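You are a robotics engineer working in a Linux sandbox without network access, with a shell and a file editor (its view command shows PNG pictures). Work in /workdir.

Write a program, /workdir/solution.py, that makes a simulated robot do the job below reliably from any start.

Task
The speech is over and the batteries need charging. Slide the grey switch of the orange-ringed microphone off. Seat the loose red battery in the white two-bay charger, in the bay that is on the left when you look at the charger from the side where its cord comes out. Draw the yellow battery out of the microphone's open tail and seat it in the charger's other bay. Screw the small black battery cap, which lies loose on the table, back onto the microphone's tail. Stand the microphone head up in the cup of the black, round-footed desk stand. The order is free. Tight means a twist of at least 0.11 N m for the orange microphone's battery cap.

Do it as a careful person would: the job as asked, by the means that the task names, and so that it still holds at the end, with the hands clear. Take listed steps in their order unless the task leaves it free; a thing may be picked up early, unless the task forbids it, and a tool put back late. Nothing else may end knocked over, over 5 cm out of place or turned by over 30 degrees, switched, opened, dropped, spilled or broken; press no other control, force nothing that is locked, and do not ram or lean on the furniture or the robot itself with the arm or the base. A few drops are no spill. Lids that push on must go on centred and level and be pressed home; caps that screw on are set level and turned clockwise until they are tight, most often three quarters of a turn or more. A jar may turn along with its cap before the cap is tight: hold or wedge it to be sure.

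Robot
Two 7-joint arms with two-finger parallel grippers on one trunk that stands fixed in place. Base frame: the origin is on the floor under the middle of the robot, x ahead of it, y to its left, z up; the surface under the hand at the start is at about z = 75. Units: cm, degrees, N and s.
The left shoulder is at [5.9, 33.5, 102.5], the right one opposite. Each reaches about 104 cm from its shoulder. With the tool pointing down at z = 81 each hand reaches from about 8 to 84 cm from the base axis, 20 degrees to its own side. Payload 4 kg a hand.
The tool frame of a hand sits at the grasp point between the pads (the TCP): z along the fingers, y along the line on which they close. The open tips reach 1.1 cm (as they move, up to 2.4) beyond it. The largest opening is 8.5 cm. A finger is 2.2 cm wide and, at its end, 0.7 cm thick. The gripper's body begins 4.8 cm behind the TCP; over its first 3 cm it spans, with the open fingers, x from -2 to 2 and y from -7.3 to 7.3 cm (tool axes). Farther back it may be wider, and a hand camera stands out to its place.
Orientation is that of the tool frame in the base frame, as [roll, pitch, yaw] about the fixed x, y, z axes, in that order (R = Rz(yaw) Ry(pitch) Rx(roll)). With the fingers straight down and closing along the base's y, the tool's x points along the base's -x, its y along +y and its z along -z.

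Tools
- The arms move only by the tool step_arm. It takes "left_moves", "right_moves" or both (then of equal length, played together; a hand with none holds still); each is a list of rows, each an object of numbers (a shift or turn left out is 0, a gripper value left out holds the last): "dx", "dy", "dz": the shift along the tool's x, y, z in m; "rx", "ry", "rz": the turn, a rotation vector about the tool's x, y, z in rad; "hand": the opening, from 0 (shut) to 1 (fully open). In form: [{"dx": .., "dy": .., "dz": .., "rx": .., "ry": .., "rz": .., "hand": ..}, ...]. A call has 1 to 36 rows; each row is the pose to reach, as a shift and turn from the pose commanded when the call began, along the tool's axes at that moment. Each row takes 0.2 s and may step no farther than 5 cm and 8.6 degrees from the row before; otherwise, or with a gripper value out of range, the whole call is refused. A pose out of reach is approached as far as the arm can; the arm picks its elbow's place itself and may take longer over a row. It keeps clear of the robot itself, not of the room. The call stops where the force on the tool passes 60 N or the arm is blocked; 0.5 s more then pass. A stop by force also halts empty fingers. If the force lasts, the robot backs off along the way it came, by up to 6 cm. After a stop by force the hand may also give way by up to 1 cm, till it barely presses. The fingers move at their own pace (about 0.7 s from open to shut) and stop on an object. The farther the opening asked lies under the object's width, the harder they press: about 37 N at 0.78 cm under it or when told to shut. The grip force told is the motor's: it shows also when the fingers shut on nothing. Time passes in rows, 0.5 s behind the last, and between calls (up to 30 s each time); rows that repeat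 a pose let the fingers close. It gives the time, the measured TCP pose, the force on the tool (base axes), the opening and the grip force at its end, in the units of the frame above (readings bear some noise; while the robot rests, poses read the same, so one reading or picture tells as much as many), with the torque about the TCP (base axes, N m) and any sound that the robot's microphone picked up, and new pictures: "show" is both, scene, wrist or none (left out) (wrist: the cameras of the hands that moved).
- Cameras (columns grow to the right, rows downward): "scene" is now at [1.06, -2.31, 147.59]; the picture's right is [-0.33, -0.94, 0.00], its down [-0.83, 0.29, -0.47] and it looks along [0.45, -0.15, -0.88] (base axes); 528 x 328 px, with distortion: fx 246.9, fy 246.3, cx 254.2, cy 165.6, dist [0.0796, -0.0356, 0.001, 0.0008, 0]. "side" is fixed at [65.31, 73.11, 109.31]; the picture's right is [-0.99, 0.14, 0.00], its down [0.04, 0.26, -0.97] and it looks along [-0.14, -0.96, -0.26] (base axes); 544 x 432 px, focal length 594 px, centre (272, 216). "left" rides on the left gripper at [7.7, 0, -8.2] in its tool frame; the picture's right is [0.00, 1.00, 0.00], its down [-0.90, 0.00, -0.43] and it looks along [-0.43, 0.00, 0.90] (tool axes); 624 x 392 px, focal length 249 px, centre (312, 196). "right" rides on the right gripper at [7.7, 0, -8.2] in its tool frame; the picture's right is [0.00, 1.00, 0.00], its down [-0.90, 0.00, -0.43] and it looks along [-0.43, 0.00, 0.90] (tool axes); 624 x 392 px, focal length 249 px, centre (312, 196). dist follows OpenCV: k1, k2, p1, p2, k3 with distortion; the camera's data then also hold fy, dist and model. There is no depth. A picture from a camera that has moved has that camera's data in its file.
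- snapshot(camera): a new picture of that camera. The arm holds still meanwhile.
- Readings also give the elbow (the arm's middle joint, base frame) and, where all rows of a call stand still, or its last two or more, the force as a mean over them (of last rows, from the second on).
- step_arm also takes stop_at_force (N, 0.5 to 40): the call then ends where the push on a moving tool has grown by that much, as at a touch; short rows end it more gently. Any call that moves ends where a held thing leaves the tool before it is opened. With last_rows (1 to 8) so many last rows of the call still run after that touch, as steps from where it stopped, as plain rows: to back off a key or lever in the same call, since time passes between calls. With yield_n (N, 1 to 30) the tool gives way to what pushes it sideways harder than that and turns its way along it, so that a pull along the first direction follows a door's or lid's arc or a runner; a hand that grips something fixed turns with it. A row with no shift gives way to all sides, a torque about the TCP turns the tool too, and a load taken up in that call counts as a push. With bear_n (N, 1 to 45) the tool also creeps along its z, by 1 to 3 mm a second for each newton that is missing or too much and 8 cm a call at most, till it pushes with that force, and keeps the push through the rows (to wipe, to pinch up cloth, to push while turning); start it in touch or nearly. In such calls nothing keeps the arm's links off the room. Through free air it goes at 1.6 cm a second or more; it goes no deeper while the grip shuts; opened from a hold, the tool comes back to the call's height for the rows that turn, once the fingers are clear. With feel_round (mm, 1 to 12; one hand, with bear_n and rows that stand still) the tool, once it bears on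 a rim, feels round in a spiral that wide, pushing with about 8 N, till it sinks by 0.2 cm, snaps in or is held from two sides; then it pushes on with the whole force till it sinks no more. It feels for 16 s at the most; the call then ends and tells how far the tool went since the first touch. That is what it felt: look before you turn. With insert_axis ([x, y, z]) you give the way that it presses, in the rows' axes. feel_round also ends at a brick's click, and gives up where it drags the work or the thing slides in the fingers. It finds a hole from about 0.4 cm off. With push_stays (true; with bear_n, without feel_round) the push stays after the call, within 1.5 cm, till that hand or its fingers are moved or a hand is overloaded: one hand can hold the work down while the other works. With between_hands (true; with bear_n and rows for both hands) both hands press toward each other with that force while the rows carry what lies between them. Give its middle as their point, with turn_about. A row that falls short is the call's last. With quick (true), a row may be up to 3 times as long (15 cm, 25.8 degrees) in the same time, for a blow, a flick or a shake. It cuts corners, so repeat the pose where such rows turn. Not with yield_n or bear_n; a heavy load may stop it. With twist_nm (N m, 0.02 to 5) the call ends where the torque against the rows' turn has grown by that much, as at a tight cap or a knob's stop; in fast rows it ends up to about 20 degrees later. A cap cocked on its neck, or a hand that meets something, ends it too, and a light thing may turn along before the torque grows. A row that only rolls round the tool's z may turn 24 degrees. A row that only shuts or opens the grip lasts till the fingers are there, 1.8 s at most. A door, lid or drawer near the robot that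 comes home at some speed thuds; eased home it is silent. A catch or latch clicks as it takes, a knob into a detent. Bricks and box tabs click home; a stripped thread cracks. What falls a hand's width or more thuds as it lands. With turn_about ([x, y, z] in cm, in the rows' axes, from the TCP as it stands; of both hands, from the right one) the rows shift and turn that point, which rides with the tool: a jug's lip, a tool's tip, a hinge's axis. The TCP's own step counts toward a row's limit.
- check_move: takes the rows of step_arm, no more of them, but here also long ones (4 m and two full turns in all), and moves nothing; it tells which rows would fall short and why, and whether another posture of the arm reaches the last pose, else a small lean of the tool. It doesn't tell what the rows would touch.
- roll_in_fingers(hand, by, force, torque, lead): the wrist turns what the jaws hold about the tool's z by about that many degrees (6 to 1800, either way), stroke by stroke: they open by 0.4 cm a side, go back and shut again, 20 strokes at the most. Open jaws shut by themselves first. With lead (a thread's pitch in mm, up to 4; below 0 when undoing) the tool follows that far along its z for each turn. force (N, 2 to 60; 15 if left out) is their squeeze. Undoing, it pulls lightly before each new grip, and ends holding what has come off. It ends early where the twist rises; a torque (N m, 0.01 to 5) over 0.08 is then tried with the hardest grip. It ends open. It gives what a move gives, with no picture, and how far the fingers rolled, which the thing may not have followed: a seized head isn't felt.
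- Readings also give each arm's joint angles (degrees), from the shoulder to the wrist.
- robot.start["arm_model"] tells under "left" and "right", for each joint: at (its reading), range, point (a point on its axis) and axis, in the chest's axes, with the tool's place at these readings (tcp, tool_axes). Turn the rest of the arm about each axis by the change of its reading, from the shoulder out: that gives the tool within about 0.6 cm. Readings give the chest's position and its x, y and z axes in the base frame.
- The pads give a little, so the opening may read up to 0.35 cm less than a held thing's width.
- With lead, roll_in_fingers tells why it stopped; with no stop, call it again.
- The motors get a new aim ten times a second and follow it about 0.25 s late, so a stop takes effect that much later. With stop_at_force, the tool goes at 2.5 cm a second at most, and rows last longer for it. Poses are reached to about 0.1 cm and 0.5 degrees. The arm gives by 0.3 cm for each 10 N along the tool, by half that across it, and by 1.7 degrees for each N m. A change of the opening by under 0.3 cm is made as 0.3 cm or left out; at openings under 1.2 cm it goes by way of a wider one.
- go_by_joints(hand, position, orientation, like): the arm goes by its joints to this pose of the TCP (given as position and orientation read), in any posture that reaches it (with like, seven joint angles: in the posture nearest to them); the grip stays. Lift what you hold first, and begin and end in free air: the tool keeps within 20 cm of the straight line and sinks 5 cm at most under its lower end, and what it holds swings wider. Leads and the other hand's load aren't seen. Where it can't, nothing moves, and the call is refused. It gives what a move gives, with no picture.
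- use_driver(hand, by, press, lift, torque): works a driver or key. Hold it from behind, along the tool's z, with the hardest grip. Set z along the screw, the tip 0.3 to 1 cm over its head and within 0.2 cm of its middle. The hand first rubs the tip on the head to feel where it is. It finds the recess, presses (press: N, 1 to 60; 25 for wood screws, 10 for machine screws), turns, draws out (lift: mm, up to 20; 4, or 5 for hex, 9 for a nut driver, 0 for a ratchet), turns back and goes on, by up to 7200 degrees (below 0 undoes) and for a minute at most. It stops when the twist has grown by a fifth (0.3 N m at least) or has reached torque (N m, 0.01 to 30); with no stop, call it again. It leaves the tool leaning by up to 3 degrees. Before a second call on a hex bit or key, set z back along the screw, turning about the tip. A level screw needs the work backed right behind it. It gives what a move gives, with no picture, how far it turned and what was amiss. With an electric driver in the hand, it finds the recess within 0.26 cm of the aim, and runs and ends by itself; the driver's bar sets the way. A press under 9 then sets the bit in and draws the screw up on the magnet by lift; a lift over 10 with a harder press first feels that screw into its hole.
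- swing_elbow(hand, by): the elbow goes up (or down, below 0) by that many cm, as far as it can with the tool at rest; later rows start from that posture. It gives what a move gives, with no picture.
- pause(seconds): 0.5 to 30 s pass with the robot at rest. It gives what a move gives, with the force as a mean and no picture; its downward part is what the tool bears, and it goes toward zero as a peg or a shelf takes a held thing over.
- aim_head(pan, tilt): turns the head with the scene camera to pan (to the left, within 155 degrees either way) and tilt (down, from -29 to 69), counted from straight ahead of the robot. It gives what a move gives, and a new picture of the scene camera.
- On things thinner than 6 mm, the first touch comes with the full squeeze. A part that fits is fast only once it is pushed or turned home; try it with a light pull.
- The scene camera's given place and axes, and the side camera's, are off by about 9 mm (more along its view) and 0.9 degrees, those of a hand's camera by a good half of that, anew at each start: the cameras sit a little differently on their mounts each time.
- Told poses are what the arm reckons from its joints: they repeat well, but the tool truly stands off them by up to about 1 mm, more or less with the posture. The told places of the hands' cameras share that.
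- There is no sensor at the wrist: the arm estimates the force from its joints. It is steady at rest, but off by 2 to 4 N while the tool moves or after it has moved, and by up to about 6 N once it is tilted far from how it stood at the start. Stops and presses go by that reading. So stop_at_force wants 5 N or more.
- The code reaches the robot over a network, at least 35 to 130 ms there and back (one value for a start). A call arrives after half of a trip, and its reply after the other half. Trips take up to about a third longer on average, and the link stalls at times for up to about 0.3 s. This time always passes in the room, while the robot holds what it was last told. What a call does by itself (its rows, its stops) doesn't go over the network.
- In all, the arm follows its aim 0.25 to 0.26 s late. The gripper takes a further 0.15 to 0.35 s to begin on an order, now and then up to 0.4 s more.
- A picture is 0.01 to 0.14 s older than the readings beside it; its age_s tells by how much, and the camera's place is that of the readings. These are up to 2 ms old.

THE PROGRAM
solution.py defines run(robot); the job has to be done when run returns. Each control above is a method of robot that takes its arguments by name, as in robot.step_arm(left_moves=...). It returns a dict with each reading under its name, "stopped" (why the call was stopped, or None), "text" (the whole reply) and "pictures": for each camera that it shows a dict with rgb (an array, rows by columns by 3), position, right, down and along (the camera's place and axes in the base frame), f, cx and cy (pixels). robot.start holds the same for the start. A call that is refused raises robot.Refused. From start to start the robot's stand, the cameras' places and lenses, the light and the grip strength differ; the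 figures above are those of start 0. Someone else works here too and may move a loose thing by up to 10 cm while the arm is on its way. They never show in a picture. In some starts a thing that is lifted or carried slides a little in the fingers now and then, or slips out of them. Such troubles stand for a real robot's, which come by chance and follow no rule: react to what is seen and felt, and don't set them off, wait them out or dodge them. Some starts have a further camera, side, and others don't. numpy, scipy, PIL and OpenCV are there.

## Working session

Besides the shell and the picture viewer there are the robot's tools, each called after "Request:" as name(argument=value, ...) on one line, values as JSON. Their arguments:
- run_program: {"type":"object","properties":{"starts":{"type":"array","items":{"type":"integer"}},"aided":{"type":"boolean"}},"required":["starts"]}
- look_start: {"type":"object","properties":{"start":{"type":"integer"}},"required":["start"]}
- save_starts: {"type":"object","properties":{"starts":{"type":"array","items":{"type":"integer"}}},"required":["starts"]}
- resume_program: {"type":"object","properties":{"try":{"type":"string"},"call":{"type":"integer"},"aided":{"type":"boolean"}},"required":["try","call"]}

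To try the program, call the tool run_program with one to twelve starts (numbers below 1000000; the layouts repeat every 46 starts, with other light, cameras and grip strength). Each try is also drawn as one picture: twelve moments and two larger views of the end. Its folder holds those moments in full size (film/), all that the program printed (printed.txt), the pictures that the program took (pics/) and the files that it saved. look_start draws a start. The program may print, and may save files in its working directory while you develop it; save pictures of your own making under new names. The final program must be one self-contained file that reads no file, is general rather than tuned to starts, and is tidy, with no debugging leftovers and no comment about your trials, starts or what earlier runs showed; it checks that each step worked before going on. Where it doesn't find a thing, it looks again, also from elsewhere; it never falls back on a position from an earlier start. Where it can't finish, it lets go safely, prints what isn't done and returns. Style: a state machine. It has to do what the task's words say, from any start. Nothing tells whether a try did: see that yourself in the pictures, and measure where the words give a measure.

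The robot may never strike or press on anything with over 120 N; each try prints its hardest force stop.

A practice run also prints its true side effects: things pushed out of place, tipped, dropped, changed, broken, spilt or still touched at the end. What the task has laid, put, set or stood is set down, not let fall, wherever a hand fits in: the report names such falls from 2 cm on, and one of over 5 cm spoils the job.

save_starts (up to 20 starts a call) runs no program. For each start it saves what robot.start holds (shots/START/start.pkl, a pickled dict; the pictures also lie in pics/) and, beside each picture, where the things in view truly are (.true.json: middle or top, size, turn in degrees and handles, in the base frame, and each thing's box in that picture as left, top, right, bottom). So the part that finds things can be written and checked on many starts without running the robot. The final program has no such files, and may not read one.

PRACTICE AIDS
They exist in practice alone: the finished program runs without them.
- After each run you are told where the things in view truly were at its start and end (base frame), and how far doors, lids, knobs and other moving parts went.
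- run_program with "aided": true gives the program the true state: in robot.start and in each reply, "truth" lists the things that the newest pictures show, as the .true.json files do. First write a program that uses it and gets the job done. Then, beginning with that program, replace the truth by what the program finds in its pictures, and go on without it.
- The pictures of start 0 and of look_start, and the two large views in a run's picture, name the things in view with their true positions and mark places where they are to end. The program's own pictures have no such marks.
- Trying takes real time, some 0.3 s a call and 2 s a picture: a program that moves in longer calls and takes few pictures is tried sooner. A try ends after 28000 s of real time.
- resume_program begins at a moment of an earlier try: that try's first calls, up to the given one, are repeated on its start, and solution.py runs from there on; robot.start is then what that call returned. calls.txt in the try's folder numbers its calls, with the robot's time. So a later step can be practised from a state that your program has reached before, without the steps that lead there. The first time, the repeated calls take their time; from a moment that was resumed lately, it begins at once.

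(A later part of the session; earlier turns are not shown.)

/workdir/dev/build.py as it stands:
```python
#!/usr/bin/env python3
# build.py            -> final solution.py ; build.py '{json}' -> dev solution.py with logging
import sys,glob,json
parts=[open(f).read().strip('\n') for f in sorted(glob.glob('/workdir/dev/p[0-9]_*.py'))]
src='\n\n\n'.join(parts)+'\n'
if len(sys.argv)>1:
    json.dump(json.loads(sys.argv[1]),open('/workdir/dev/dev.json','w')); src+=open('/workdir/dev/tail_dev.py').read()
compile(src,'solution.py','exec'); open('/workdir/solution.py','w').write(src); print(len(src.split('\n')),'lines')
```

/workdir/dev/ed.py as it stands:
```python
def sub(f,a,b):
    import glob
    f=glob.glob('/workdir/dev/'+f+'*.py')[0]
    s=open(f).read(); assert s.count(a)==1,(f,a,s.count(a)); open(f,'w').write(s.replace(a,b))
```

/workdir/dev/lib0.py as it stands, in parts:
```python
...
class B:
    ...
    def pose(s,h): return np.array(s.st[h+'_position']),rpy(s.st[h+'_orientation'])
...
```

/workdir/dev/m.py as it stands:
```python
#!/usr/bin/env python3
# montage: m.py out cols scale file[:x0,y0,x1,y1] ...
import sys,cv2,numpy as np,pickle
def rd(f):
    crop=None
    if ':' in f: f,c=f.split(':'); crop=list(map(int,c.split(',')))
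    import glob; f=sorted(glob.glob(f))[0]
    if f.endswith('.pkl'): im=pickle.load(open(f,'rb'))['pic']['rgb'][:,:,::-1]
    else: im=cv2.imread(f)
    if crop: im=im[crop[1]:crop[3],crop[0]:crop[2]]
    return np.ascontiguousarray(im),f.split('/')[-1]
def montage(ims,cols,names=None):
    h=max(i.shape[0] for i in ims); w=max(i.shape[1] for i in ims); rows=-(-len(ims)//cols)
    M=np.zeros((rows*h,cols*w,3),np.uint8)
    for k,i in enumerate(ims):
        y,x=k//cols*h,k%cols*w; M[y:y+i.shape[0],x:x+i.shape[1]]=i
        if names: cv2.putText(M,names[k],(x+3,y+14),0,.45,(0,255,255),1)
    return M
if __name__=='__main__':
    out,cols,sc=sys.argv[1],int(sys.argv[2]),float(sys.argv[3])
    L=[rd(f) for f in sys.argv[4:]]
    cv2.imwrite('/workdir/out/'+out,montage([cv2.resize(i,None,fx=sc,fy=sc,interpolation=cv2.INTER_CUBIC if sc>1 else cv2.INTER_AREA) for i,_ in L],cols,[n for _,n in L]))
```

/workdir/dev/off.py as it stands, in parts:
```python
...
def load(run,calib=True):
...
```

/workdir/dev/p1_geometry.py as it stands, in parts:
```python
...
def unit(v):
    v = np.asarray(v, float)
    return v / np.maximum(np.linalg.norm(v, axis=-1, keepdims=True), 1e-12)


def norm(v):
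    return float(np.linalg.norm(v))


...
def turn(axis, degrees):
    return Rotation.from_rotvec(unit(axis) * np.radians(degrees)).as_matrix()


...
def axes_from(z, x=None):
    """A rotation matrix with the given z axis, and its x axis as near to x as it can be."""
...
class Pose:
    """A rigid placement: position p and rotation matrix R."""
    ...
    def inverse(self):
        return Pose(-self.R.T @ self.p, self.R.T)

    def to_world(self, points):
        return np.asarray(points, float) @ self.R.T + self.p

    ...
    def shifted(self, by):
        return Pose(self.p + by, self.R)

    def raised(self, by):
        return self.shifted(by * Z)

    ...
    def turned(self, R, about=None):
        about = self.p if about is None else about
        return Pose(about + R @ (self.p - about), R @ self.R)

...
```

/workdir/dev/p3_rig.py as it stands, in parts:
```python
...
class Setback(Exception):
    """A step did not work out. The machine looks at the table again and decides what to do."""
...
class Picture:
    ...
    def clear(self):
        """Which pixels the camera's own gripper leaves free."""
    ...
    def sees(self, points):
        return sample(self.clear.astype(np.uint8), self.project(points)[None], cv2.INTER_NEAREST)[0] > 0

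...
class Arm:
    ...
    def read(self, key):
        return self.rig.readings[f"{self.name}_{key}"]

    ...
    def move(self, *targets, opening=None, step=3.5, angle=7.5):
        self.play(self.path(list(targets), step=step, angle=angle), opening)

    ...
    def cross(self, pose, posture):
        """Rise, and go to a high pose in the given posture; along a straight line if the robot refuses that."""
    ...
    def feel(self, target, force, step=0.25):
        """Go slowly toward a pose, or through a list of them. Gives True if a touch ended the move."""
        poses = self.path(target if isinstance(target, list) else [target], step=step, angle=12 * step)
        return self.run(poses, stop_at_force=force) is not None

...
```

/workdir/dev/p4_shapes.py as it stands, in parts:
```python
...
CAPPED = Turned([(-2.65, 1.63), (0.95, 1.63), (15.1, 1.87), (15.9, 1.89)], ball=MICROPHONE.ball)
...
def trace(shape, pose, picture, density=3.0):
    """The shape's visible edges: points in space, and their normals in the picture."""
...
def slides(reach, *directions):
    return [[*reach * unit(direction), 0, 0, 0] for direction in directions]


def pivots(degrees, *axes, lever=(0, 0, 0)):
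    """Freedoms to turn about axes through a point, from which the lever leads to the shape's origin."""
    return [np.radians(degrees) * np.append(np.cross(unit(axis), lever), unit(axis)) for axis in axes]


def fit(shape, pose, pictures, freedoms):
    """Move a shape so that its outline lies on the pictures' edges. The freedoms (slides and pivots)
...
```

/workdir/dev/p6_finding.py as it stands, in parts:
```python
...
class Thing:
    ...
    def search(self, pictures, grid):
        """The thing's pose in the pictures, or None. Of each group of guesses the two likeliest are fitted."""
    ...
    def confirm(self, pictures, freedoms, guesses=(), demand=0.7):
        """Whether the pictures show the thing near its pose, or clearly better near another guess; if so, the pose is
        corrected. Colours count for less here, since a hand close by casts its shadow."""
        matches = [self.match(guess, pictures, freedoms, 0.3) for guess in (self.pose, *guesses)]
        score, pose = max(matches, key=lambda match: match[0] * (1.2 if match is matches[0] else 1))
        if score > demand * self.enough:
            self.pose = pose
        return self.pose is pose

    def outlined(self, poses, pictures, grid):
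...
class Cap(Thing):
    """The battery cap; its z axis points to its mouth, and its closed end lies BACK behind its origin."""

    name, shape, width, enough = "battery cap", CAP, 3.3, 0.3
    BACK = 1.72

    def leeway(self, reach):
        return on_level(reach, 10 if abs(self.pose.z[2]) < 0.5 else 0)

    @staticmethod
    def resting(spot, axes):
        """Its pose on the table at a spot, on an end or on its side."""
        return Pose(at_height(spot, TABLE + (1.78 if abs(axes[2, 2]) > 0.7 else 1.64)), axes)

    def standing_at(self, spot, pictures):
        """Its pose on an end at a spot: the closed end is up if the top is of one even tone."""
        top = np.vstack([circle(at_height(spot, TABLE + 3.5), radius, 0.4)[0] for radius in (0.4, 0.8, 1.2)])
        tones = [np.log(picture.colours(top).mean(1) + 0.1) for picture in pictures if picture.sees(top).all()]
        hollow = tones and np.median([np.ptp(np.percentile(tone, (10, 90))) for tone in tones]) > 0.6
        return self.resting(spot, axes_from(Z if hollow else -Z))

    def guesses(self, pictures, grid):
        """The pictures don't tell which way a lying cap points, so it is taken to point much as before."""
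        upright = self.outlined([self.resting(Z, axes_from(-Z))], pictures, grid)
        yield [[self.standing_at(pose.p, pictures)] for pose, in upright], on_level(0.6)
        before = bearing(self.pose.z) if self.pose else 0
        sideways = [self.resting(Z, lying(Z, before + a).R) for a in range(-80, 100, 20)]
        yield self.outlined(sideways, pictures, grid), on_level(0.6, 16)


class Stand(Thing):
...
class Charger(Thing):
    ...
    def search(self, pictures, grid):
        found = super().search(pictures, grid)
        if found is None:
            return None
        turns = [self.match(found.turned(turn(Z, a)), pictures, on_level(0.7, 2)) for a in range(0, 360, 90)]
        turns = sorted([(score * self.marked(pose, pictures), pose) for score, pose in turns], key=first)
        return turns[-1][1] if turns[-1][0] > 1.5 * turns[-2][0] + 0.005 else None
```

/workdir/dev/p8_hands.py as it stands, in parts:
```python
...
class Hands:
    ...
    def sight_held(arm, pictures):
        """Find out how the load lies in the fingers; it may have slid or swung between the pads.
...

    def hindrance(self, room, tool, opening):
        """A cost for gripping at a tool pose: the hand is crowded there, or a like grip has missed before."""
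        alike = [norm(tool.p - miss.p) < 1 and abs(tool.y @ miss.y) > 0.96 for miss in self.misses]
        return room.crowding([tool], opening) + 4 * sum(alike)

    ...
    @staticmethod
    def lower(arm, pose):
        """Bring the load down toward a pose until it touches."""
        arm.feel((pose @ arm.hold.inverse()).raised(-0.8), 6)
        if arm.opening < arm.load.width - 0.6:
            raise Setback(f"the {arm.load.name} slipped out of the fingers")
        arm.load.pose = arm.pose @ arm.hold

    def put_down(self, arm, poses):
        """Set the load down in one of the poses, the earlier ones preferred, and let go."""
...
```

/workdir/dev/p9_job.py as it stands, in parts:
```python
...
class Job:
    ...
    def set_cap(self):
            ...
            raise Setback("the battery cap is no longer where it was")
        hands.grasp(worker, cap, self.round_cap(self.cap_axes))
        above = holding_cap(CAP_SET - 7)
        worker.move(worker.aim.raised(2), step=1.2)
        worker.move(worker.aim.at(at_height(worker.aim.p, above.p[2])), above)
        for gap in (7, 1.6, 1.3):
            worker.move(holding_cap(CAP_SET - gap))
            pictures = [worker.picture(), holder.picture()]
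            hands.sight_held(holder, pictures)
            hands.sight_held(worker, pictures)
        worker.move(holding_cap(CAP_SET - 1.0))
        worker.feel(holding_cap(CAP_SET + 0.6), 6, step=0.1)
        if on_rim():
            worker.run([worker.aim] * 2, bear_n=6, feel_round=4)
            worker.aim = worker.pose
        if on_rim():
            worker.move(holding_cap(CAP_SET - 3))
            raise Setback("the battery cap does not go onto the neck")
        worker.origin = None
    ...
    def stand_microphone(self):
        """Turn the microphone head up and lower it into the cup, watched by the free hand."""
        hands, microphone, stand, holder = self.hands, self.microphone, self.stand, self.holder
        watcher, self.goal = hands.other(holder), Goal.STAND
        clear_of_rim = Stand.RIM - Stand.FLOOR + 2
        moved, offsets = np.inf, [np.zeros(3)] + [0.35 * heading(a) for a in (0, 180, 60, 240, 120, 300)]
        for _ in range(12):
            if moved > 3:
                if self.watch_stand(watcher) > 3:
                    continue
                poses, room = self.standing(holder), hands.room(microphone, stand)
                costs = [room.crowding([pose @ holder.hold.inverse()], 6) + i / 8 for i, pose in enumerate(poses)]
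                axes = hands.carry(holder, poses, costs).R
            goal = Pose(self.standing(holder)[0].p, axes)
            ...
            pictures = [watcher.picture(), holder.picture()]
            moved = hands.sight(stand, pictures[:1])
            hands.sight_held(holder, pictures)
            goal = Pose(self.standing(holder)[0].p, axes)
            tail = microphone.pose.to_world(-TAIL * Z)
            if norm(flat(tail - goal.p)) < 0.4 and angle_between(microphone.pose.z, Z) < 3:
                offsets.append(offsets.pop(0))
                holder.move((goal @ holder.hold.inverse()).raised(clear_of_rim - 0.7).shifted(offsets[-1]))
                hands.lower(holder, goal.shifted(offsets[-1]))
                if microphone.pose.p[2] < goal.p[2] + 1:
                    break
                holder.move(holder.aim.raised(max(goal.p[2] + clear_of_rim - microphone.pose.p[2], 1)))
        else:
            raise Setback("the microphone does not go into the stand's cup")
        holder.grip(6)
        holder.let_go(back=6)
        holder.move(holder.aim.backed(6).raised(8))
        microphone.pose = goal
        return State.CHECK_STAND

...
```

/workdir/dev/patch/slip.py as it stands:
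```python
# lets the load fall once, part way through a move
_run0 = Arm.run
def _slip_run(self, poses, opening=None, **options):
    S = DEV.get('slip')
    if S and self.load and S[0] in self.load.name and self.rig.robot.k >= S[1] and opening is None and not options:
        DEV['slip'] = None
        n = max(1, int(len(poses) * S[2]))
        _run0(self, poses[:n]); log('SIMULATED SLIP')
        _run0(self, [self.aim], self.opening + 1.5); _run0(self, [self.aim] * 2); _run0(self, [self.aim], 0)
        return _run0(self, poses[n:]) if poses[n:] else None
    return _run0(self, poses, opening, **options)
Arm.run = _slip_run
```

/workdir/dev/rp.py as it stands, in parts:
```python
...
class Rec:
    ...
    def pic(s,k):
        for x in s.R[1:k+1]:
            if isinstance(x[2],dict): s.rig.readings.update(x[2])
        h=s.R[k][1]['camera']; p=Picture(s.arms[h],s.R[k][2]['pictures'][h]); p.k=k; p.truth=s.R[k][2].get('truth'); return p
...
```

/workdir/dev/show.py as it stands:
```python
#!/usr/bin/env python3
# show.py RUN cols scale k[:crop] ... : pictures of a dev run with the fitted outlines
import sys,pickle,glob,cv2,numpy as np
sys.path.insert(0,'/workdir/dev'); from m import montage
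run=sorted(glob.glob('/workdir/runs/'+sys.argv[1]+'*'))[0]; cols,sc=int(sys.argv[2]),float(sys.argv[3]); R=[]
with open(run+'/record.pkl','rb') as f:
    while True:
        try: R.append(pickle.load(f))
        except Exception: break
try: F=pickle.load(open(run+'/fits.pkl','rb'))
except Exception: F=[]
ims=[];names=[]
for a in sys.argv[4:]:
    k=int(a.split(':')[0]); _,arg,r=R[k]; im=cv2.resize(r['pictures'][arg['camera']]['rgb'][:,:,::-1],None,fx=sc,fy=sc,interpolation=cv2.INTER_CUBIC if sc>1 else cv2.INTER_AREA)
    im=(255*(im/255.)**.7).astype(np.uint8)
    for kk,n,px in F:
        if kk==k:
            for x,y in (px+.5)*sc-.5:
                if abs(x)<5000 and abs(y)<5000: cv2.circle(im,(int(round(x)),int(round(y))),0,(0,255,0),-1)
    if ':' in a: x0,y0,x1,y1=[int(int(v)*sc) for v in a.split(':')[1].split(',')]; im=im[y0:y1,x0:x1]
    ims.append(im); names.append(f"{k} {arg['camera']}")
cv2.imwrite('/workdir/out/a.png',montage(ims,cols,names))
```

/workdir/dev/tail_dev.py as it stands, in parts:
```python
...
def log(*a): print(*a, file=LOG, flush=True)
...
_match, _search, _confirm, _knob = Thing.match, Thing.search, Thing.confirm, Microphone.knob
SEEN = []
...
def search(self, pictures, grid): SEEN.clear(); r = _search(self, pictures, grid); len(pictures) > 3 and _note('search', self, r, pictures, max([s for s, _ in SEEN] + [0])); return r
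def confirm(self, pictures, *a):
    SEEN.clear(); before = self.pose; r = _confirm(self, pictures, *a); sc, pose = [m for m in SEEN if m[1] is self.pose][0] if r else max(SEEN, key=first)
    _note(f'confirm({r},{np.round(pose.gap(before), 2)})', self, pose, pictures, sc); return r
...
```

```bash
cd /workdir/dev; ./lg 038_start101 stand_mic 200 70 | sed 's/ q=\[[^]]*\]//' | cut -c1-175
```

```text
=== stand_microphone (call 211, cpu 30)
#214 t=433 step L [74.95, 24.12, 95.05] [180, -61, -53] F=[-0.2, -0.9, 1.7] w=8.52 
   way left no 1/8 cost 0.12 cpu 0.1
   TRUTH d microphone [50.8, -6.9, 85.0] 69.0 12
   confirm(True,[0.09 0.  ]) desk stand pics [215] score 0.50 p=[82.03 14.97 75.  ] z=[0. 0. 1.] x=[1. 0. 0.]
#217 t=436 step R [50.87, -7.33, 96.71] [-179, -75, 95] F=[-2.2, 0.2, -0.2] w=3.51 
#218 t=441 step R [71.97, 7.47, 95.97] [-93, 32, -19] F=[-4.2, 0.7, 3.3] w=3.51 
#219 t=444 step R [81.58, 14.12, 95.58] [6, 87, 68] F=[-3.4, 0.8, 3.4] w=3.51 
#220 t=445 step R [81.63, 14.11, 96.32] [5, 87, 67] F=[-3.7, 0.2, 4.8] w=3.51 
   TRUTH d microphone [82.3, 15.5, 99.4] 89.0 177
   TRUTH  battery cap [82.1, 14.9, 88.3] -20.0 177
   TRUTH  battery cap [82.1, 14.9, 88.4] -20.0 177
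   confirm(True,[0.02 0.  ]) desk stand pics [221] score 0.46 p=[82.05 14.97 75.  ] z=[0. 0. 1.] x=[1. 0. 0.]
   confirm(True,[0.16 3.21]) microphone pics [221, 222] score 0.17 p=[82.09 14.88 89.15] z=[0.03 0.05 1.  ] x=[-0.46 -0.88  0.06]
   hold right p=[ 7.19 -0.09  0.48] z=[-0.99  0.    0.12] 
#223 t=448 step R [81.4, 13.83, 96.47] [-2, 83, 60] F=[-3.0, 0.2, 3.2] w=3.51 
   TRUTH d microphone [82.0, 15.1, 99.6] 89.0 179
   TRUTH  battery cap [82.2, 15.0, 88.6] -20.0 179
   confirm(True,[0.01 0.  ]) desk stand pics [224] score 0.46 p=[82.04 14.97 75.  ] z=[0. 0. 1.] x=[1. 0. 0.]
   confirm(True,[0.04 1.85]) microphone pics [224, 225] score 0.16 p=[82.14 15.02 89.36] z=[0.01 0.03 1.  ] x=[-0.46 -0.89  0.03]
   hold right p=[ 7.21 -0.08  0.52] z=[-0.99  0.    0.15] 
#226 t=450 step R [81.18, 13.67, 95.3] [1, 82, 63] F=[-5.6, 0.8, 4.8] w=3.51 
#227 t=456 step stop=6 R [81.18, 13.63, 90.13] [1, 82, 63] F=[-3.2, 0.5, 5.7] w=3.51 
#228 t=460 step stop=6 R [81.24, 13.59, 86.7] [0, 81, 62] F=[-3.5, -0.1, 8.0] w=3.51 TOUCH
#229 t=462 step R [81.15, 13.6, 86.63] [-1, 82, 61] F=[-4.2, 1.1, 6.9] w=6.03 
#230 t=463 step R [81.15, 13.6, 86.63] [-1, 82, 61] F=[-4.4, 0.9, 6.8] w=7.23 
#231 t=465 step R [78.43, 8.42, 86.04] [-1, 82, 61] F=[-3.2, 4.3, 10.3] w=7.23 
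#232 t=466 step R [75.57, 3.16, 92.89] [-1, 82, 62] F=[-2.8, 1.2, 5.4] w=7.23 
=== check_stand (call 232, cpu 32)
   TRUTH d microphone [82.0, 15.0, 89.9] 89.0 180
   TRUTH  battery cap [82.0, 15.0, 78.8] -20.0 180
   TRUTH e desk stand [82.0, 15.0, 79.8] 180.0 0
   confirm(True,[0.16 0.27]) microphone pics [233, 234] score 0.36 p=[81.96 15.1  79.59] z=[-0. -0.  1.] x=[-0.46 -0.89 -0.  ]
#235 t=467 step L [72.78, 26.92, 98.98] [180, -61, -52] F=[-0.7, -0.4, 0.7] w=8.52 
#236 t=468 step R [73.76, -0.41, 94.31] [-1, 82, 61] F=[-3.6, 1.9, 6.8] w=7.23 
```

```bash
cd /workdir/dev; ls ../runs/037_start101/pics | grep png | tail -22 | tr '\n' ' '; cat ../runs/037_start101/pics/$(ls ../runs/037_start101/pics | grep json | tail -1); python3 - <<'E'
import json,glob,numpy as np
np.set_printoptions(precision=2,suppress=True)
for f in sorted(glob.glob('/workdir/runs/037_start101/pics/*right.json'))[-11:]:
    d=json.load(open(f)); print(f[-16:],np.array(d['position']),np.array(d['along']),np.array(d['right']))
E
sed -n '205,278p' ../runs/037_start101/calls.txt | awk '{printf "%s:%s:%s ", $1,$2,substr($4,1,2)}'
```

```text
246_right.png 251_left.png 258_left.png 259_right.png 261_left.png 262_right.png 267_left.png 268_right.png 273_left.png 274_right.png 280_left.png 281_right.png 286_left.png 287_right.png 292_left.png 293_right.png 299_left.png 300_right.png 305_left.png 306_right.png 314_left.png 315_right.png {"position": [72.16, -3.51, 87.48], "right": [-0.8848, 0.4658, -0.0026], "down": [-0.2237, -0.42, 0.8796], "along": [0.4087, 0.7789, 0.4758], "f": 249.3, "cx": 312.0, "cy": 196.0, "age_s": 0.051}s/246_right.json [ 51.42 -13.1   97.28] [-0.08  0.75 -0.65] [0.99 0.11 0.  ]
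s/259_right.json [77.65  6.86 89.11] [0.42 0.8  0.42] [-0.88  0.47  0.  ]
s/262_right.json [77.76  7.12 88.65] [0.4  0.76 0.51] [-0.89  0.46 -0.  ]
s/268_right.json [77.76  7.2  88.49] [0.4  0.77 0.5 ] [-0.89  0.46 -0.  ]
s/274_right.json [77.73  7.   88.59] [0.4  0.77 0.49] [-0.89  0.46 -0.  ]
s/281_right.json [77.66  7.13 88.54] [0.4  0.77 0.5 ] [-0.89  0.46  0.  ]
s/287_right.json [77.89  7.07 88.61] [0.4  0.77 0.5 ] [-0.89  0.46 -0.01]
s/293_right.json [77.66  7.16 88.55] [0.4  0.76 0.51] [-0.89  0.46  0.  ]
s/300_right.json [77.86  7.18 88.49] [0.4  0.77 0.51] [-0.89  0.46 -0.01]
s/306_right.json [77.8   6.95 89.28] [0.41 0.78 0.47] [-0.88  0.47 -0.  ]
s/315_right.json [72.16 -3.51 87.48] [0.41 0.78 0.48] [-0.88  0.47 -0.  ]
205:403.1:st 206:415.7:ro 207:417.2:st 208:418.0:st 209:418.0:sn 210:418.1:sn 211:420.7:st 212:427.6:go 213:427.6:ch 214:428.9:st 215:429.0:sn 216:429.6:ch 217:431.8:st 218:436.8:st 219:439.3:st 220:440.1:st 221:440.2:sn 222:440.2:sn 223:441.9:st 224:442.0:sn 225:442.1:sn 226:443.7:st 227:446.2:st 228:447.1:st 229:447.9:st 230:447.9:sn 231:448.0:sn 232:449.7:st 233:452.0:st 234:453.6:st 235:455.1:st 236:455.1:sn 237:455.2:sn 238:456.9:st 239:462.3:st 240:463.3:st 241:464.1:st 242:464.1:sn 243:464.2:sn 244:465.8:st 245:468.4:st 246:470.0:st 247:471.5:st 248:471.6:sn 249:471.6:sn 250:473.2:st 251:478.5:st 252:479.7:st 253:480.4:st 254:480.5:sn 255:480.6:sn 256:482.2:st 257:484.7:st 258:486.2:st 259:487.8:st 260:487.9:sn 261:487.9:sn 262:489.6:st 263:491.9:st 264:493.5:st 265:495.0:st 266:495.1:sn 267:495.1:sn 268:497.4:st 269:502.4:st 270:506.2:st 271:507.6:st 272:508.6:st 273:510.1:st 274:511.5:st 275:511.5:sn 276:511.6:sn 277:512.7:st 278:513.7:st 
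```

```bash
cd /workdir/dev; python3 - <<'E'
import cv2,numpy as np
from m import montage
ims=[];names=[]
for n in ('258_left','261_left','267_left','280_left','299_left','305_left','259_right','262_right','268_right','281_right','300_right','306_right'):
    im=cv2.imread(f'/workdir/runs/037_start101/pics/{n}.png'); im=(255*(im/255.)**.55).astype(np.uint8)
    im=im[60:260,262:362] if 'left' in n else im[0:392,212:412]
    ims.append(cv2.resize(im,(200,400),interpolation=cv2.INTER_CUBIC)); names.append(n)
cv2.imwrite('/workdir/out/a.png',montage(ims,6,names))
E
```

```text
(no output)
```

View /workdir/out/a.png

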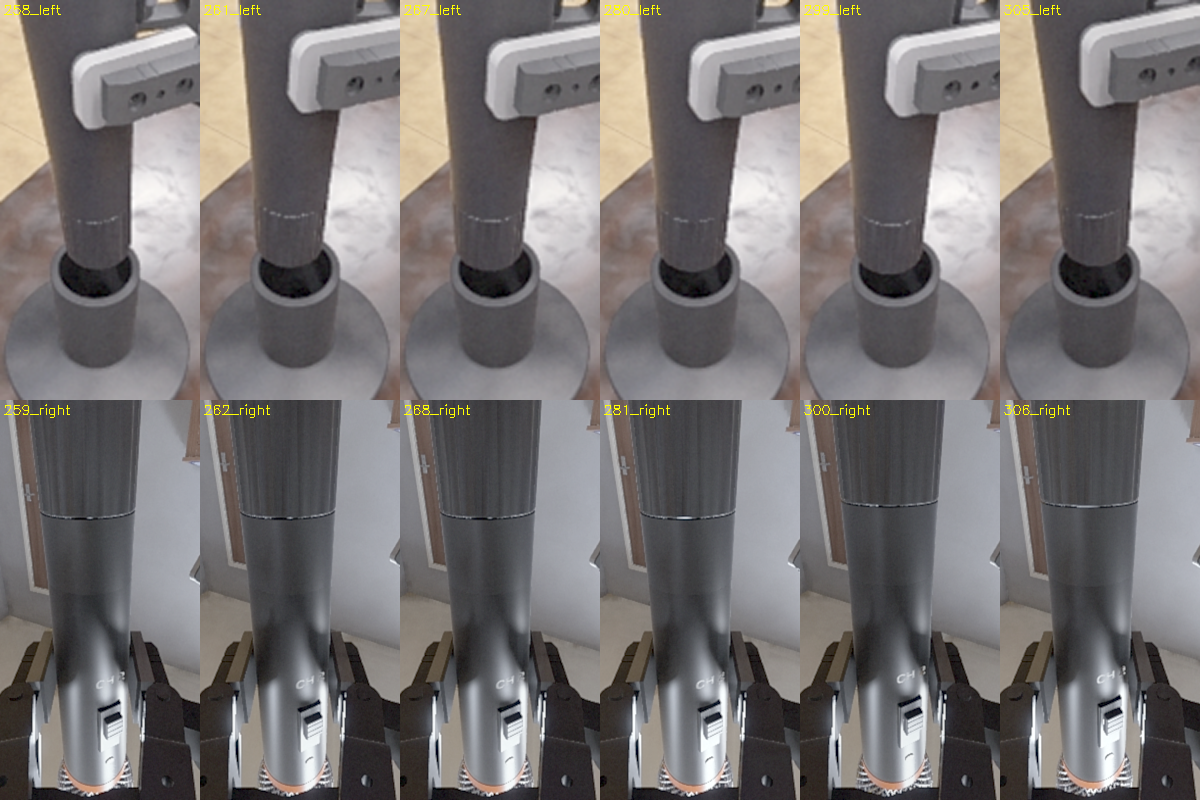

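```bash
cd /workdir/dev; cat > t_lean.py <<'E'
import re,glob,sys,numpy as np
np.set_printoptions(precision=2,suppress=True)
for d in sorted(sum([glob.glob('/workdir/runs/'+r+'*/log.txt') for r in sys.argv[1:]],[])):
    L=open(d).read(); i=L.rfind('=== stand_mic')
    if i<0: continue
    mic=cap=None; out=[]
    for l in L[i:].split('=== check')[0].split('\n'):
        v=[np.array(x.replace(',',' ').split(),float) for x in re.findall(r'\[([-\d., ]+)\]',l)]
        if 'TRUTH d mic' in l: mic=v[0]
        if 'TRUTH  battery cap' in l: cap=v[0]
        if 'confirm' in l and 'microphone' in l and mic is not None and cap is not None and mic[2]>cap[2]:
            p,z=v[-3],v[-2]; t=(mic-cap)/np.linalg.norm(mic-cap)
            out.append('s%s lean err %.1f tail err %.2f|'%(re.search(r'score (\S+)',l)[1],np.degrees(np.linalg.norm(np.cross(t,z))),np.linalg.norm((p-0.85*z-cap)[:2])))
        if 'stop=6' in l and 'TOUCH' in l or 'stopped in' in l: out.append('stop z=%.1f|'%v[0][2])
    print(d[14:26],*out)
E
python3 t_lean.py 030 031 032 035 036 038; ./show.py 038_start101 2 1 224 225
```

```text
031_start12/ s0.21 lean err 0.1 tail err 0.10| stop z=87.2|
031_start13/ s0.20 lean err 0.5 tail err 0.02| stop z=87.1|
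031_start14/ s0.20 lean err 0.4 tail err 0.07| stop z=86.9|
031_start15/ s0.20 lean err 0.5 tail err 0.11| stop z=87.1|
031_start17/ s0.18 lean err 0.1 tail err 0.25| stop z=87.1|
031_start18/ s0.20 lean err 0.6 tail err 0.06| stop z=87.1|
031_start19/ s0.24 lean err 0.1 tail err 0.08| stop z=87.1|
032_start11/ s0.20 lean err 0.0 tail err 0.16| stop z=86.9|
032_start20/ s0.23 lean err 0.0 tail err 0.01| stop z=87.1|
032_start21/ s0.23 lean err 0.6 tail err 0.11| stop z=87.1|
032_start23/ s0.24 lean err 0.3 tail err 0.07| stop z=87.0|
032_start24/ s0.21 lean err 0.5 tail err 0.04| stop z=87.2|
032_start25/ s0.20 lean err 0.6 tail err 0.08| stop z=87.2|
032_start26/ s0.22 lean err 0.6 tail err 0.06| stop z=87.3|
032_start27/ s0.21 lean err 0.1 tail err 0.16|
035_start24/ s0.22 lean err 0.1 tail err 0.06| stop z=87.1|
036_start27/ s0.20 lean err 2.1 tail err 0.14| stop z=86.9|
038_start101 s0.17 lean err 0.7 tail err 0.07| s0.16 lean err 2.0 tail err 0.07| stop z=86.7|
```

View /workdir/out/a.png

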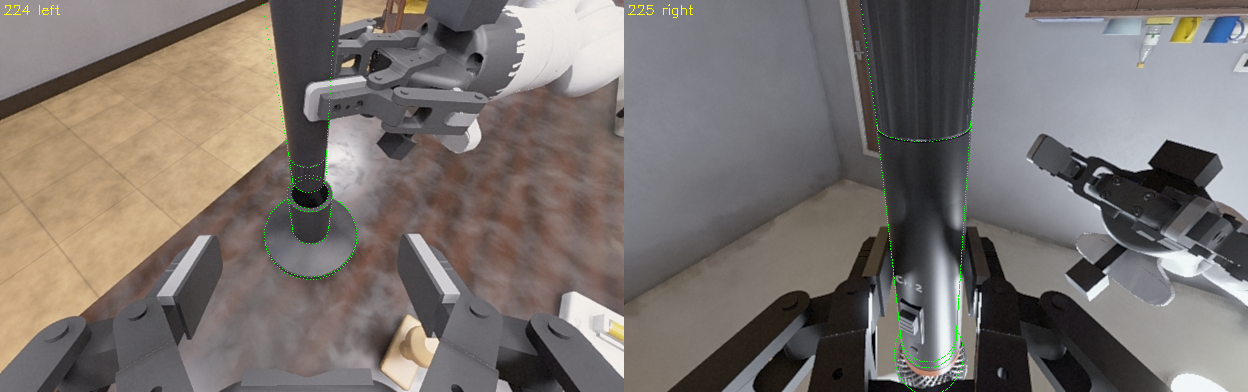

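```bash
cd /workdir/dev; cat > t_lean2.py <<'E'
exec(open('/workdir/dev/rp.py').read())
import re
for run in sys.argv[1:]:
    r=Rec(run); L=open(r.dir+'/log.txt').read(); L=L[L.rfind('=== stand_mic'):].split('=== check')[0]
    for a,b in re.findall(r'microphone pics \[(\d+), (\d+)\]',L):
        P=[r.pic(int(a)),r.pic(int(b))]; T={t['name']:np.array(t['centre']) for p in P for t in p.truth if 'centre' in t}
        mic,cap=T['orange-ringed microphone'],T["orange microphone's battery cap"]; z=unit(mic-cap); true=Pose(cap+.85*z,axes_from(z)); tool=P[1].tool
        pads=tool.to_world([0,0,1.5]); out=[]
        fr=slides(0.4, tool.x, tool.z) + slides(0.12, tool.y) + pivots(5, tool.y, lever=true.p - pads)
        for S in ([P[0]],[P[1]],P):
            f,q=fit(CAPPED,true,S,fr); out.append('q%.2f lean %+.1f tail %s |'%(q,np.degrees(np.cross(z,f.z)@tool.y),(f.p-true.p)@tool.R))
        print(run,a,*out,[int(p.sees(trace(CAPPED,true,p)[0]).sum()) for p in P],flush=True)
E
python3 t_lean2.py 038_start101 036_start27 035_start24 032_start25 031_start17
```

```text
038_start101 221 q0.48 lean +0.2 tail [ 0.36 -0.16 -0.14] | q0.47 lean +0.3 tail [ 0.11 -0.01 -0.17] | q0.45 lean +0.2 tail [ 0.1  -0.01 -0.07] | [147, 346]
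038_start101 224 q0.48 lean +0.0 tail [ 0.48 -0.27 -0.18] | q0.48 lean -0.5 tail [ 0.08  0.03 -0.14] | q0.42 lean -0.1 tail [ 0.05  0.03 -0.03] | [146, 352]
036_start27 354 q0.47 lean +0.3 tail [ 0.16  0.04 -0.12] | q0.43 lean +0.4 tail [ 0.06 -0.05 -0.02] | q0.39 lean +0.3 tail [ 0.11 -0.05 -0.14] | [146, 372]
035_start24 291 q0.41 lean -0.1 tail [ 0.48 -0.25 -0.13] | q0.50 lean +2.3 tail [ 0.1   0.05 -0.12] | q0.42 lean -0.0 tail [ 0.03  0.05 -0.01] | [154, 240]
032_start25 221 q0.38 lean +0.3 tail [ 0.36 -0.16  0.05] | q0.46 lean +2.4 tail [ 0.08 -0.08 -0.09] | q0.37 lean +0.5 tail [ 0.05 -0.06  0.07] | [153, 285]
031_start17 221 q0.47 lean +0.2 tail [-0.2  -0.01  0.04] | q0.51 lean +2.1 tail [ 0.01 -0.07 -0.27] | q0.38 lean +1.8 tail [ 0.   -0.07 -0.23] | [151, 285]
```

```bash
cd /workdir/dev; cat > t_lean3.py <<'E'
exec(open('/workdir/dev/rp.py').read())
import re
rng=np.random.default_rng(1)
for run in sys.argv[1:]:
    r=Rec(run); L=open(r.dir+'/log.txt').read(); L=L[L.rfind('=== stand_mic'):].split('=== check')[0]
    for a,b in re.findall(r'microphone pics \[(\d+), (\d+)\]',L):
        P=[r.pic(int(a)),r.pic(int(b))]; T={t['name']:np.array(t['centre']) for p in P for t in p.truth if 'centre' in t}
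        mic,cap=T['orange-ringed microphone'],T["orange microphone's battery cap"]; z=unit(mic-cap); true=Pose(cap+.85*z,axes_from(z)); tool=P[1].tool
        pads=tool.to_world([0,0,1.5]); A=[];B=[]
        for sw in (-4,-2,0,1,2,4):
            g=true.turned(turn(tool.y,sw),pads).shifted(rng.uniform(-.15,.15)*tool.x+rng.uniform(-.15,.15)*tool.z)
            fr=slides(0.4, tool.x, tool.z) + slides(0.12, tool.y) + pivots(5, tool.y, lever=g.p - pads)
            f,q=fit(CAPPED,g,P,fr); f2,q2=fit(CAPPED,f,P[:1],slides(.4,tool.z)+pivots(4,tool.y))
            e=lambda f:(np.degrees(np.cross(z,f.z)@tool.y),(f.p-true.p)@tool.z)
            A.append('%+.1f/%+.2f(%.2f)'%(*e(f),q)); B.append('%+.1f/%+.2f(%.2f)'%(*e(f2),q2))
        print(run,a,'joint',*A); print('             then',*B,flush=True)
E
python3 t_lean3.py 038_start101 036_start27 035_start24 032_start25 031_start17 031_start13
```

```text
038_start101 221 joint +0.2/-0.07(0.45) +0.3/-0.07(0.45) +0.2/-0.07(0.45) +0.2/-0.07(0.45) +0.3/-0.07(0.45) +0.2/-0.07(0.45)
             then +0.2/-0.06(0.49) +0.2/-0.05(0.48) +0.2/-0.05(0.49) +0.2/-0.05(0.48) +0.1/-0.05(0.49) +0.2/-0.05(0.49)
038_start101 224 joint -0.1/-0.04(0.41) -0.0/-0.04(0.41) -0.2/-0.03(0.41) -0.0/-0.03(0.41) -0.1/-0.02(0.42) -0.1/-0.04(0.42)
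             then -0.2/-0.01(0.45) -0.2/-0.00(0.45) -0.2/+0.00(0.45) -0.2/+0.00(0.45) -0.2/-0.01(0.45) -0.2/-0.00(0.45)
036_start27 354 joint +0.2/-0.12(0.39) +0.2/-0.13(0.39) +0.3/-0.13(0.39) +0.3/-0.13(0.39) +0.3/-0.12(0.39) +0.3/-0.13(0.39)
             then +0.2/-0.14(0.45) +0.2/-0.14(0.45) +0.2/-0.14(0.45) +0.2/-0.14(0.45) +0.2/-0.15(0.45) +0.3/-0.15(0.45)
035_start24 291 joint +0.0/-0.03(0.43) +0.1/-0.03(0.43) -0.1/-0.00(0.42) +0.1/-0.04(0.43) +0.0/-0.02(0.43) -0.0/-0.02(0.43)
             then -0.2/-0.00(0.38) -0.3/+0.01(0.37) -0.3/+0.01(0.38) -0.2/-0.00(0.37) -0.2/-0.00(0.38) -0.2/-0.01(0.38)
032_start25 221 joint +0.5/+0.06(0.38) +0.6/+0.06(0.37) +0.5/+0.07(0.38) +0.4/+0.08(0.38) +0.5/+0.08(0.38) +0.5/+0.05(0.38)
             then +0.3/+0.10(0.38) +0.3/+0.09(0.38) +0.3/+0.10(0.38) +0.3/+0.10(0.38) +0.3/+0.09(0.38) +0.3/+0.09(0.39)
031_start17 221 joint +1.8/-0.25(0.38) +2.0/-0.25(0.39) +1.9/-0.23(0.38) +1.9/-0.24(0.38) +2.0/-0.26(0.38) +1.9/-0.24(0.38)
             then +0.2/+0.03(0.46) +0.2/+0.02(0.45) +0.2/+0.02(0.46) +0.2/+0.03(0.46) +0.2/+0.03(0.46) +0.2/+0.03(0.46)
031_start13 221 joint +0.4/-0.03(0.41) +0.3/-0.03(0.40) +0.3/-0.03(0.41) +0.4/-0.03(0.41) +0.2/-0.02(0.41) +0.3/-0.03(0.40)
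             then +0.2/+0.00(0.39) +0.3/-0.02(0.40) +0.3/-0.01(0.40) +0.3/-0.02(0.40) +0.3/-0.02(0.40) +0.4/-0.02(0.40)
```

```bash
cd /workdir/dev; python3 - <<'E'
from ed import sub
sub('p6','''        if score > demand * self.enough:
            self.pose = pose
        return self.pose is pose
''','''        if score <= demand * self.enough:
            return False
        self.pose = pose if pose is matches[0][1] else fit(self.shape, pose, pictures, freedoms)[0]
        return True
''')
sub('p8','''    def hindrance(self''','''    @staticmethod
    def sight_swing(arm, picture):
        """Correct the load's swing between the pads by a picture from the side, which shows it best."""
        thing, tool = arm.load, arm.pose
        thing.confirm([picture], slides(0.4, tool.z) + pivots(4, tool.y), demand=0.4)
        arm.hold = tool.inverse() @ thing.pose

    def hindrance(self''')
sub('p8','''    def lower(arm, pose):
        """Bring the load down toward a pose until it touches."""
        arm.feel((pose @ arm.hold.inverse()).raised(-0.8), 6)
''','''    def lower(arm, pose, force=6):
        """Bring the load down toward a pose until it touches. Gives how high above that pose it is then."""
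        arm.feel((pose @ arm.hold.inverse()).raised(-0.8), force)
''')
sub('p8','''            raise Setback(f"the {arm.load.name} slipped out of the fingers")
        arm.load.pose = arm.pose @ arm.hold
''','''            raise Setback(f"the {arm.load.name} slipped out of the fingers")
        arm.load.pose = arm.pose @ arm.hold
        return arm.load.pose.p[2] - pose.p[2]
''')
sub('p9','''            hands.sight_held(holder, pictures)
            goal = Pose(''','''            hands.sight_held(holder, pictures)
            hands.sight_swing(holder, pictures[0])
            goal = Pose(''')
sub('p9','''                hands.lower(holder, goal.shifted(offsets[-1]))
                if microphone.pose.p[2] < goal.p[2] + 1:
                    break
                holder.move(holder.aim.raised(max(goal.p[2] + clear_of_rim - microphone.pose.p[2], 1)))
''','''                height = hands.lower(holder, goal.shifted(offsets[-1]))
                if 1 < height < depth - 2:
                    height = hands.lower(holder, goal, force=10)
                if height < 1:
                    break
                holder.move(holder.aim.raised(max(clear_of_rim - height, 1)))
''')
sub('p9','''        clear_of_rim = Stand.RIM - Stand.FLOOR + 2
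''','''        depth = Stand.RIM - Stand.FLOOR
        clear_of_rim = depth + 2
''')
s=open('tail_dev.py').read()
s=s.replace("def confirm(self, pictures, *a):\n    SEEN.clear(); before = self.pose; r = _confirm(self, pictures, *a); sc, pose = [m for m in SEEN if m[1] is self.pose][0] if r else max(SEEN, key=first)",
"def confirm(self, pictures, *a, **k):\n    SEEN.clear(); before = self.pose; r = _confirm(self, pictures, *a, **k); sc, pose = max(SEEN, key=first); pose = self.pose if r else pose")
open('tail_dev.py','w').write(s)
E
grep -n "confirm(self" tail_dev.py; ./build.py '{"setbacks":4,"truth":["battery cap","orange-ringed","desk stand"],"patch":["slip.py"],"cases":[{"resume":["038_start101",211]},{"resume":["032_start24",170],"slip":["microphone",170,0.4]},{"resume":["032_start27",218],"slip":["microphone",218,0.5]}]}'
```

```text
63:def confirm(self, pictures, *a, **k):
64:    SEEN.clear(); before = self.pose; r = _confirm(self, pictures, *a, **k); sc, pose = max(SEEN, key=first); pose = self.pose if r else pose
2080 lines
```

Request:
resume_program(try="038_start101", call=211, aided=true)

```text
start 101: the program ran to its end; ended at 496 s after 25 calls; force stops 0; side effects: none; picture: runs/039_start101/film.png
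truly, at the start (base frame, cm): orange microphone switch middle [65.0, -16.9, 79.3], slid to 1.0 (shut 0.0, open 1.0); rechargeable cell middle [60.4, 7.5, 75.7], turned -170.0 degrees; right charger bay top [48.0, 11.7, 76.8], turned 90.0 degrees; rechargeable cell middle [65.0, -7.0, 76.6], turned -90.0 degrees; left charger bay top [48.0, 6.3, 76.8], turned 90.0 degrees; orange-ringed microphone middle [65.0, -16.3, 77.1], turned -90.0 degrees; cup of the desk stand top [82.0, 15.0, 77.0], turned 180.0 degrees; timer plug middle [30.0, -15.0, 79.2], turned 180.0 degrees; reset key middle [46.0, -36.2, 80.8], slid to -0.0 (shut 0.0, open 0.2); cell charger middle [48.0, 9.0, 76.5], turned 90.0 degrees; charger cord middle [33.2, 11.3, 76.5]; timer cord middle [34.0, -24.9, 76.5]; pen pot middle [32.0, 32.0, 79.9], turned 180.0 degrees; applause cassette middle [53.2, 26.0, 75.6], turned -90.0 degrees; charger plug middle [30.0, -5.0, 79.2], turned 180.0 degrees; start and stop key middle [46.0, -40.8, 80.8], slid to -0.0 (shut 0.0, open 0.2)
truly, at the end (base frame, cm): orange microphone switch middle [82.1, 12.8, 89.6], slid to -0.0 (shut 0.0, open 1.0); rechargeable cell middle [48.7, 11.6, 77.5], turned 91.0 degrees; right charger bay top [48.7, 11.7, 76.8], turned 90.0 degrees; rechargeable cell middle [48.8, 6.2, 77.5], turned -90.0 degrees; left charger bay top [48.7, 6.3, 76.8], turned 90.0 degrees; orange-ringed microphone middle [82.1, 15.0, 89.9], turned 89.0 degrees; cup of the desk stand top [82.0, 15.0, 77.0], turned 180.0 degrees; rubber stamp middle [66.0, 20.0, 78.8], turned -90.0 degrees; orange microphone's battery cap middle [82.1, 15.0, 78.8], turned -20.0 degrees; microphone desk stand middle [82.0, 15.0, 79.8], turned 180.0 degrees; ink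 pad middle [64.6, 37.0, 75.7], turned 180.0 degrees; ink pad lid middle [57.4, 37.0, 75.5], turned to 175.0 degrees (shut 0.0, open 175.0); applause cassette middle [53.2, 26.0, 75.6], turned -90.0 degrees; cell charger middle [48.7, 9.0, 76.5], turned 90.0 degrees; attendance card middle [66.0, 53.0, 75.0], turned 90.0 degrees; voting card middle [49.0, 40.0, 75.2], its own corners [[52.1, 35.9, 75.0], [51.5, 44.4, 75.0], [46.0, 44.0, 75.0], [46.6, 35.6, 75.0]], 100% lying open
truly, parts that move: orange microphone switch slides from 0 (shut) to 10 (open) mm: 10 at the start, -0 to 10 on the way, -0 at the end; reset key slides from 0 (shut) to 2 (open) mm: -0 at the start, -0 to -0 on the way, -0 at the end; start and stop key slides from 0 (shut) to 2 (open) mm: -0 at the start, -0 to -0 on the way, -0 at the end; speech length dial turns from 0 (shut) to 180 (open) degrees: 0 at the start, 0 to 0 on the way, 0 at the end; ink pad lid turns from 0 (shut) to 175 (open) degrees: 175 at the start, 175 to 175 on the way, 175 at the end; ballot box lid turns from 0 (shut) to 105 (open) degrees: -0 at the start, -0 to -0 on the way, -0 at the end
case {'resume': ['038_start101', 211]}
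```

Request:
resume_program(try="032_start24", call=170, aided=true)

```text
start 24: the program ran to its end; ended at 583 s after 115 calls; force stops 0; side effects: none; picture: runs/040_start24/film.png
truly, at the start (base frame, cm): orange microphone switch middle [65.0, -16.9, 79.3], slid to 1.0 (shut 0.0, open 1.0); rechargeable cell middle [60.4, 7.5, 75.7], turned -170.0 degrees; right charger bay top [48.0, 11.7, 76.8], turned 90.0 degrees; rechargeable cell middle [65.0, -7.0, 76.6], turned -90.0 degrees; left charger bay top [48.0, 6.3, 76.8], turned 90.0 degrees; orange-ringed microphone middle [65.0, -16.3, 77.1], turned -90.0 degrees; cup of the desk stand top [82.0, 15.0, 77.0], turned 180.0 degrees; reset key middle [46.0, -36.2, 80.8], slid to -0.0 (shut 0.0, open 0.2); start and stop key middle [46.0, -40.8, 80.8], slid to -0.0 (shut 0.0, open 0.2); timer cord middle [34.0, -24.9, 76.5]; speech timer middle [43.0, -46.0, 79.3], turned 90.0 degrees; timer plug middle [30.0, -15.0, 79.2], turned 180.0 degrees; pen pot middle [32.0, 32.0, 79.9], turned 180.0 degrees; charger cord middle [33.2, 11.3, 76.5]; speech length dial middle [46.0, -54.8, 81.4], turned to 0.0 degrees (shut 0.0, open 180.0); cell charger middle [48.0, 9.0, 76.5], turned 90.0 degrees
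truly, at the end (base frame, cm): orange microphone switch middle [82.0, 12.7, 89.6], slid to -0.0 (shut 0.0, open 1.0); rechargeable cell middle [48.7, 11.6, 77.5], turned 90.0 degrees; right charger bay top [48.7, 11.8, 76.8], turned 90.0 degrees; rechargeable cell middle [48.8, 6.2, 77.5], turned -90.0 degrees; left charger bay top [48.7, 6.4, 76.8], turned 90.0 degrees; orange-ringed microphone middle [82.1, 14.9, 89.8], turned 88.0 degrees; cup of the desk stand top [82.0, 15.0, 77.0], turned 180.0 degrees; rubber stamp middle [66.0, 20.0, 78.8], turned -90.0 degrees; orange microphone's battery cap middle [82.1, 14.9, 78.8], turned -20.0 degrees; ink pad middle [64.6, 37.0, 75.7], turned 180.0 degrees; microphone desk stand middle [82.0, 15.0, 79.8], turned 180.0 degrees; ink pad lid middle [57.4, 37.0, 75.5], turned to 175.0 degrees (shut 0.0, open 175.0); applause cassette middle [53.2, 26.0, 75.6], turned -90.0 degrees; cell charger middle [48.7, 9.1, 76.5], turned 90.0 degrees; attendance card middle [66.0, 53.0, 75.0], turned 90.0 degrees; voting card middle [49.0, 40.0, 75.2], its own corners [[52.1, 35.9, 75.0], [51.5, 44.4, 75.0], [46.0, 44.0, 75.0], [46.6, 35.6, 75.0]], 100% lying open
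truly, parts that move: orange microphone switch slides from 0 (shut) to 10 (open) mm: 10 at the start, -0 to 10 on the way, -0 at the end; reset key slides from 0 (shut) to 2 (open) mm: -0 at the start, -0 to -0 on the way, -0 at the end; start and stop key slides from 0 (shut) to 2 (open) mm: -0 at the start, -0 to -0 on the way, -0 at the end; speech length dial turns from 0 (shut) to 180 (open) degrees: 0 at the start, 0 to 0 on the way, 0 at the end; ink pad lid turns from 0 (shut) to 175 (open) degrees: 175 at the start, 175 to 175 on the way, 175 at the end; ballot box lid turns from 0 (shut) to 105 (open) degrees: -0 at the start, -0 to -0 on the way, -0 at the end; timer power switch slides from 0 (shut) to 12 (open) mm: 0 at the start, 0 to 0 on the way, 0 at the end
case {'resume': ['032_start24', 170], 'slip': ['microphone', 170, 0.4]}
Setback in ERECT_MICROPHONE: the microphone slipped out of the fingers.
```

Request:
resume_program(try="032_start27", call=218, aided=true)

```text
start 27: the program ran to its end; ended at 505 s after 22 calls; force stops 0; side effects: none; picture: runs/041_start27/film.png
truly, at the start (base frame, cm): orange microphone switch middle [70.0, -16.9, 79.3], slid to 1.0 (shut 0.0, open 1.0); rechargeable cell middle [65.4, 7.5, 75.7], turned -170.0 degrees; right charger bay top [53.0, 11.7, 76.8], turned 90.0 degrees; rechargeable cell middle [70.0, -7.0, 76.6], turned -90.0 degrees; left charger bay top [53.0, 6.3, 76.8], turned 90.0 degrees; orange-ringed microphone middle [70.0, -16.3, 77.1], turned -90.0 degrees; cup of the desk stand top [87.0, 15.0, 77.0], turned 180.0 degrees; reset key middle [51.0, -36.2, 80.8], slid to -0.0 (shut 0.0, open 0.2); start and stop key middle [51.0, -40.8, 80.8], slid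 to -0.0 (shut 0.0, open 0.2); timer plug middle [35.0, -15.0, 79.2], turned 180.0 degrees; timer cord middle [39.0, -24.9, 76.5]; timer power switch middle [55.9, -36.6, 77.5], slid to 0.0 (shut 0.0, open 1.2); charger plug middle [35.0, -5.0, 79.2], turned 180.0 degrees; speech timer middle [48.0, -46.0, 79.3], turned 90.0 degrees; charger cord middle [38.2, 11.3, 76.5]; speech length dial middle [51.0, -54.8, 81.4], turned to 0.0 degrees (shut 0.0, open 180.0)
truly, at the end (base frame, cm): orange microphone switch middle [85.7, 13.2, 89.6], slid to -0.0 (shut 0.0, open 1.0); rechargeable cell middle [53.6, 11.6, 77.6], turned 90.0 degrees; right charger bay top [53.6, 11.7, 76.8], turned 89.0 degrees; rechargeable cell middle [53.5, 6.2, 77.5], turned 89.0 degrees; left charger bay top [53.5, 6.3, 76.8], turned 89.0 degrees; orange-ringed microphone middle [87.0, 14.9, 89.8], turned 52.0 degrees; cup of the desk stand top [87.0, 15.0, 77.0], turned 180.0 degrees; rubber stamp middle [71.0, 20.0, 78.8], turned -90.0 degrees; orange microphone's battery cap middle [87.0, 14.9, 78.8], turned -12.0 degrees; microphone desk stand middle [87.0, 15.0, 79.7], turned 180.0 degrees; ink pad middle [69.6, 37.0, 75.7], turned 180.0 degrees; ink pad lid middle [62.4, 37.0, 75.5], turned to 175.0 degrees (shut 0.0, open 175.0); applause cassette middle [58.2, 26.0, 75.6], turned -90.0 degrees; cell charger middle [53.5, 9.0, 76.5], turned 89.0 degrees; attendance card middle [71.0, 53.0, 75.0], turned 90.0 degrees; voting card middle [54.0, 40.0, 75.2], its own corners [[57.1, 35.9, 75.0], [56.5, 44.4, 75.0], [51.0, 44.0, 75.0], [51.6, 35.6, 75.0]], 100% lying open
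truly, parts that move: orange microphone switch slides from 0 (shut) to 10 (open) mm: 10 at the start, -0 to 10 on the way, -0 at the end; reset key slides from 0 (shut) to 2 (open) mm: -0 at the start, -0 to -0 on the way, -0 at the end; start and stop key slides from 0 (shut) to 2 (open) mm: -0 at the start, -0 to -0 on the way, -0 at the end; timer power switch slides from 0 (shut) to 12 (open) mm: 0 at the start, 0 to 0 on the way, 0 at the end; speech length dial turns from 0 (shut) to 180 (open) degrees: 0 at the start, 0 to 0 on the way, 0 at the end; ink pad lid turns from 0 (shut) to 175 (open) degrees: 175 at the start, 175 to 175 on the way, 175 at the end; ballot box lid turns from 0 (shut) to 105 (open) degrees: -0 at the start, -0 to -0 on the way, -0 at the end
case {'resume': ['032_start27', 218], 'slip': ['microphone', 218, 0.5]}
```

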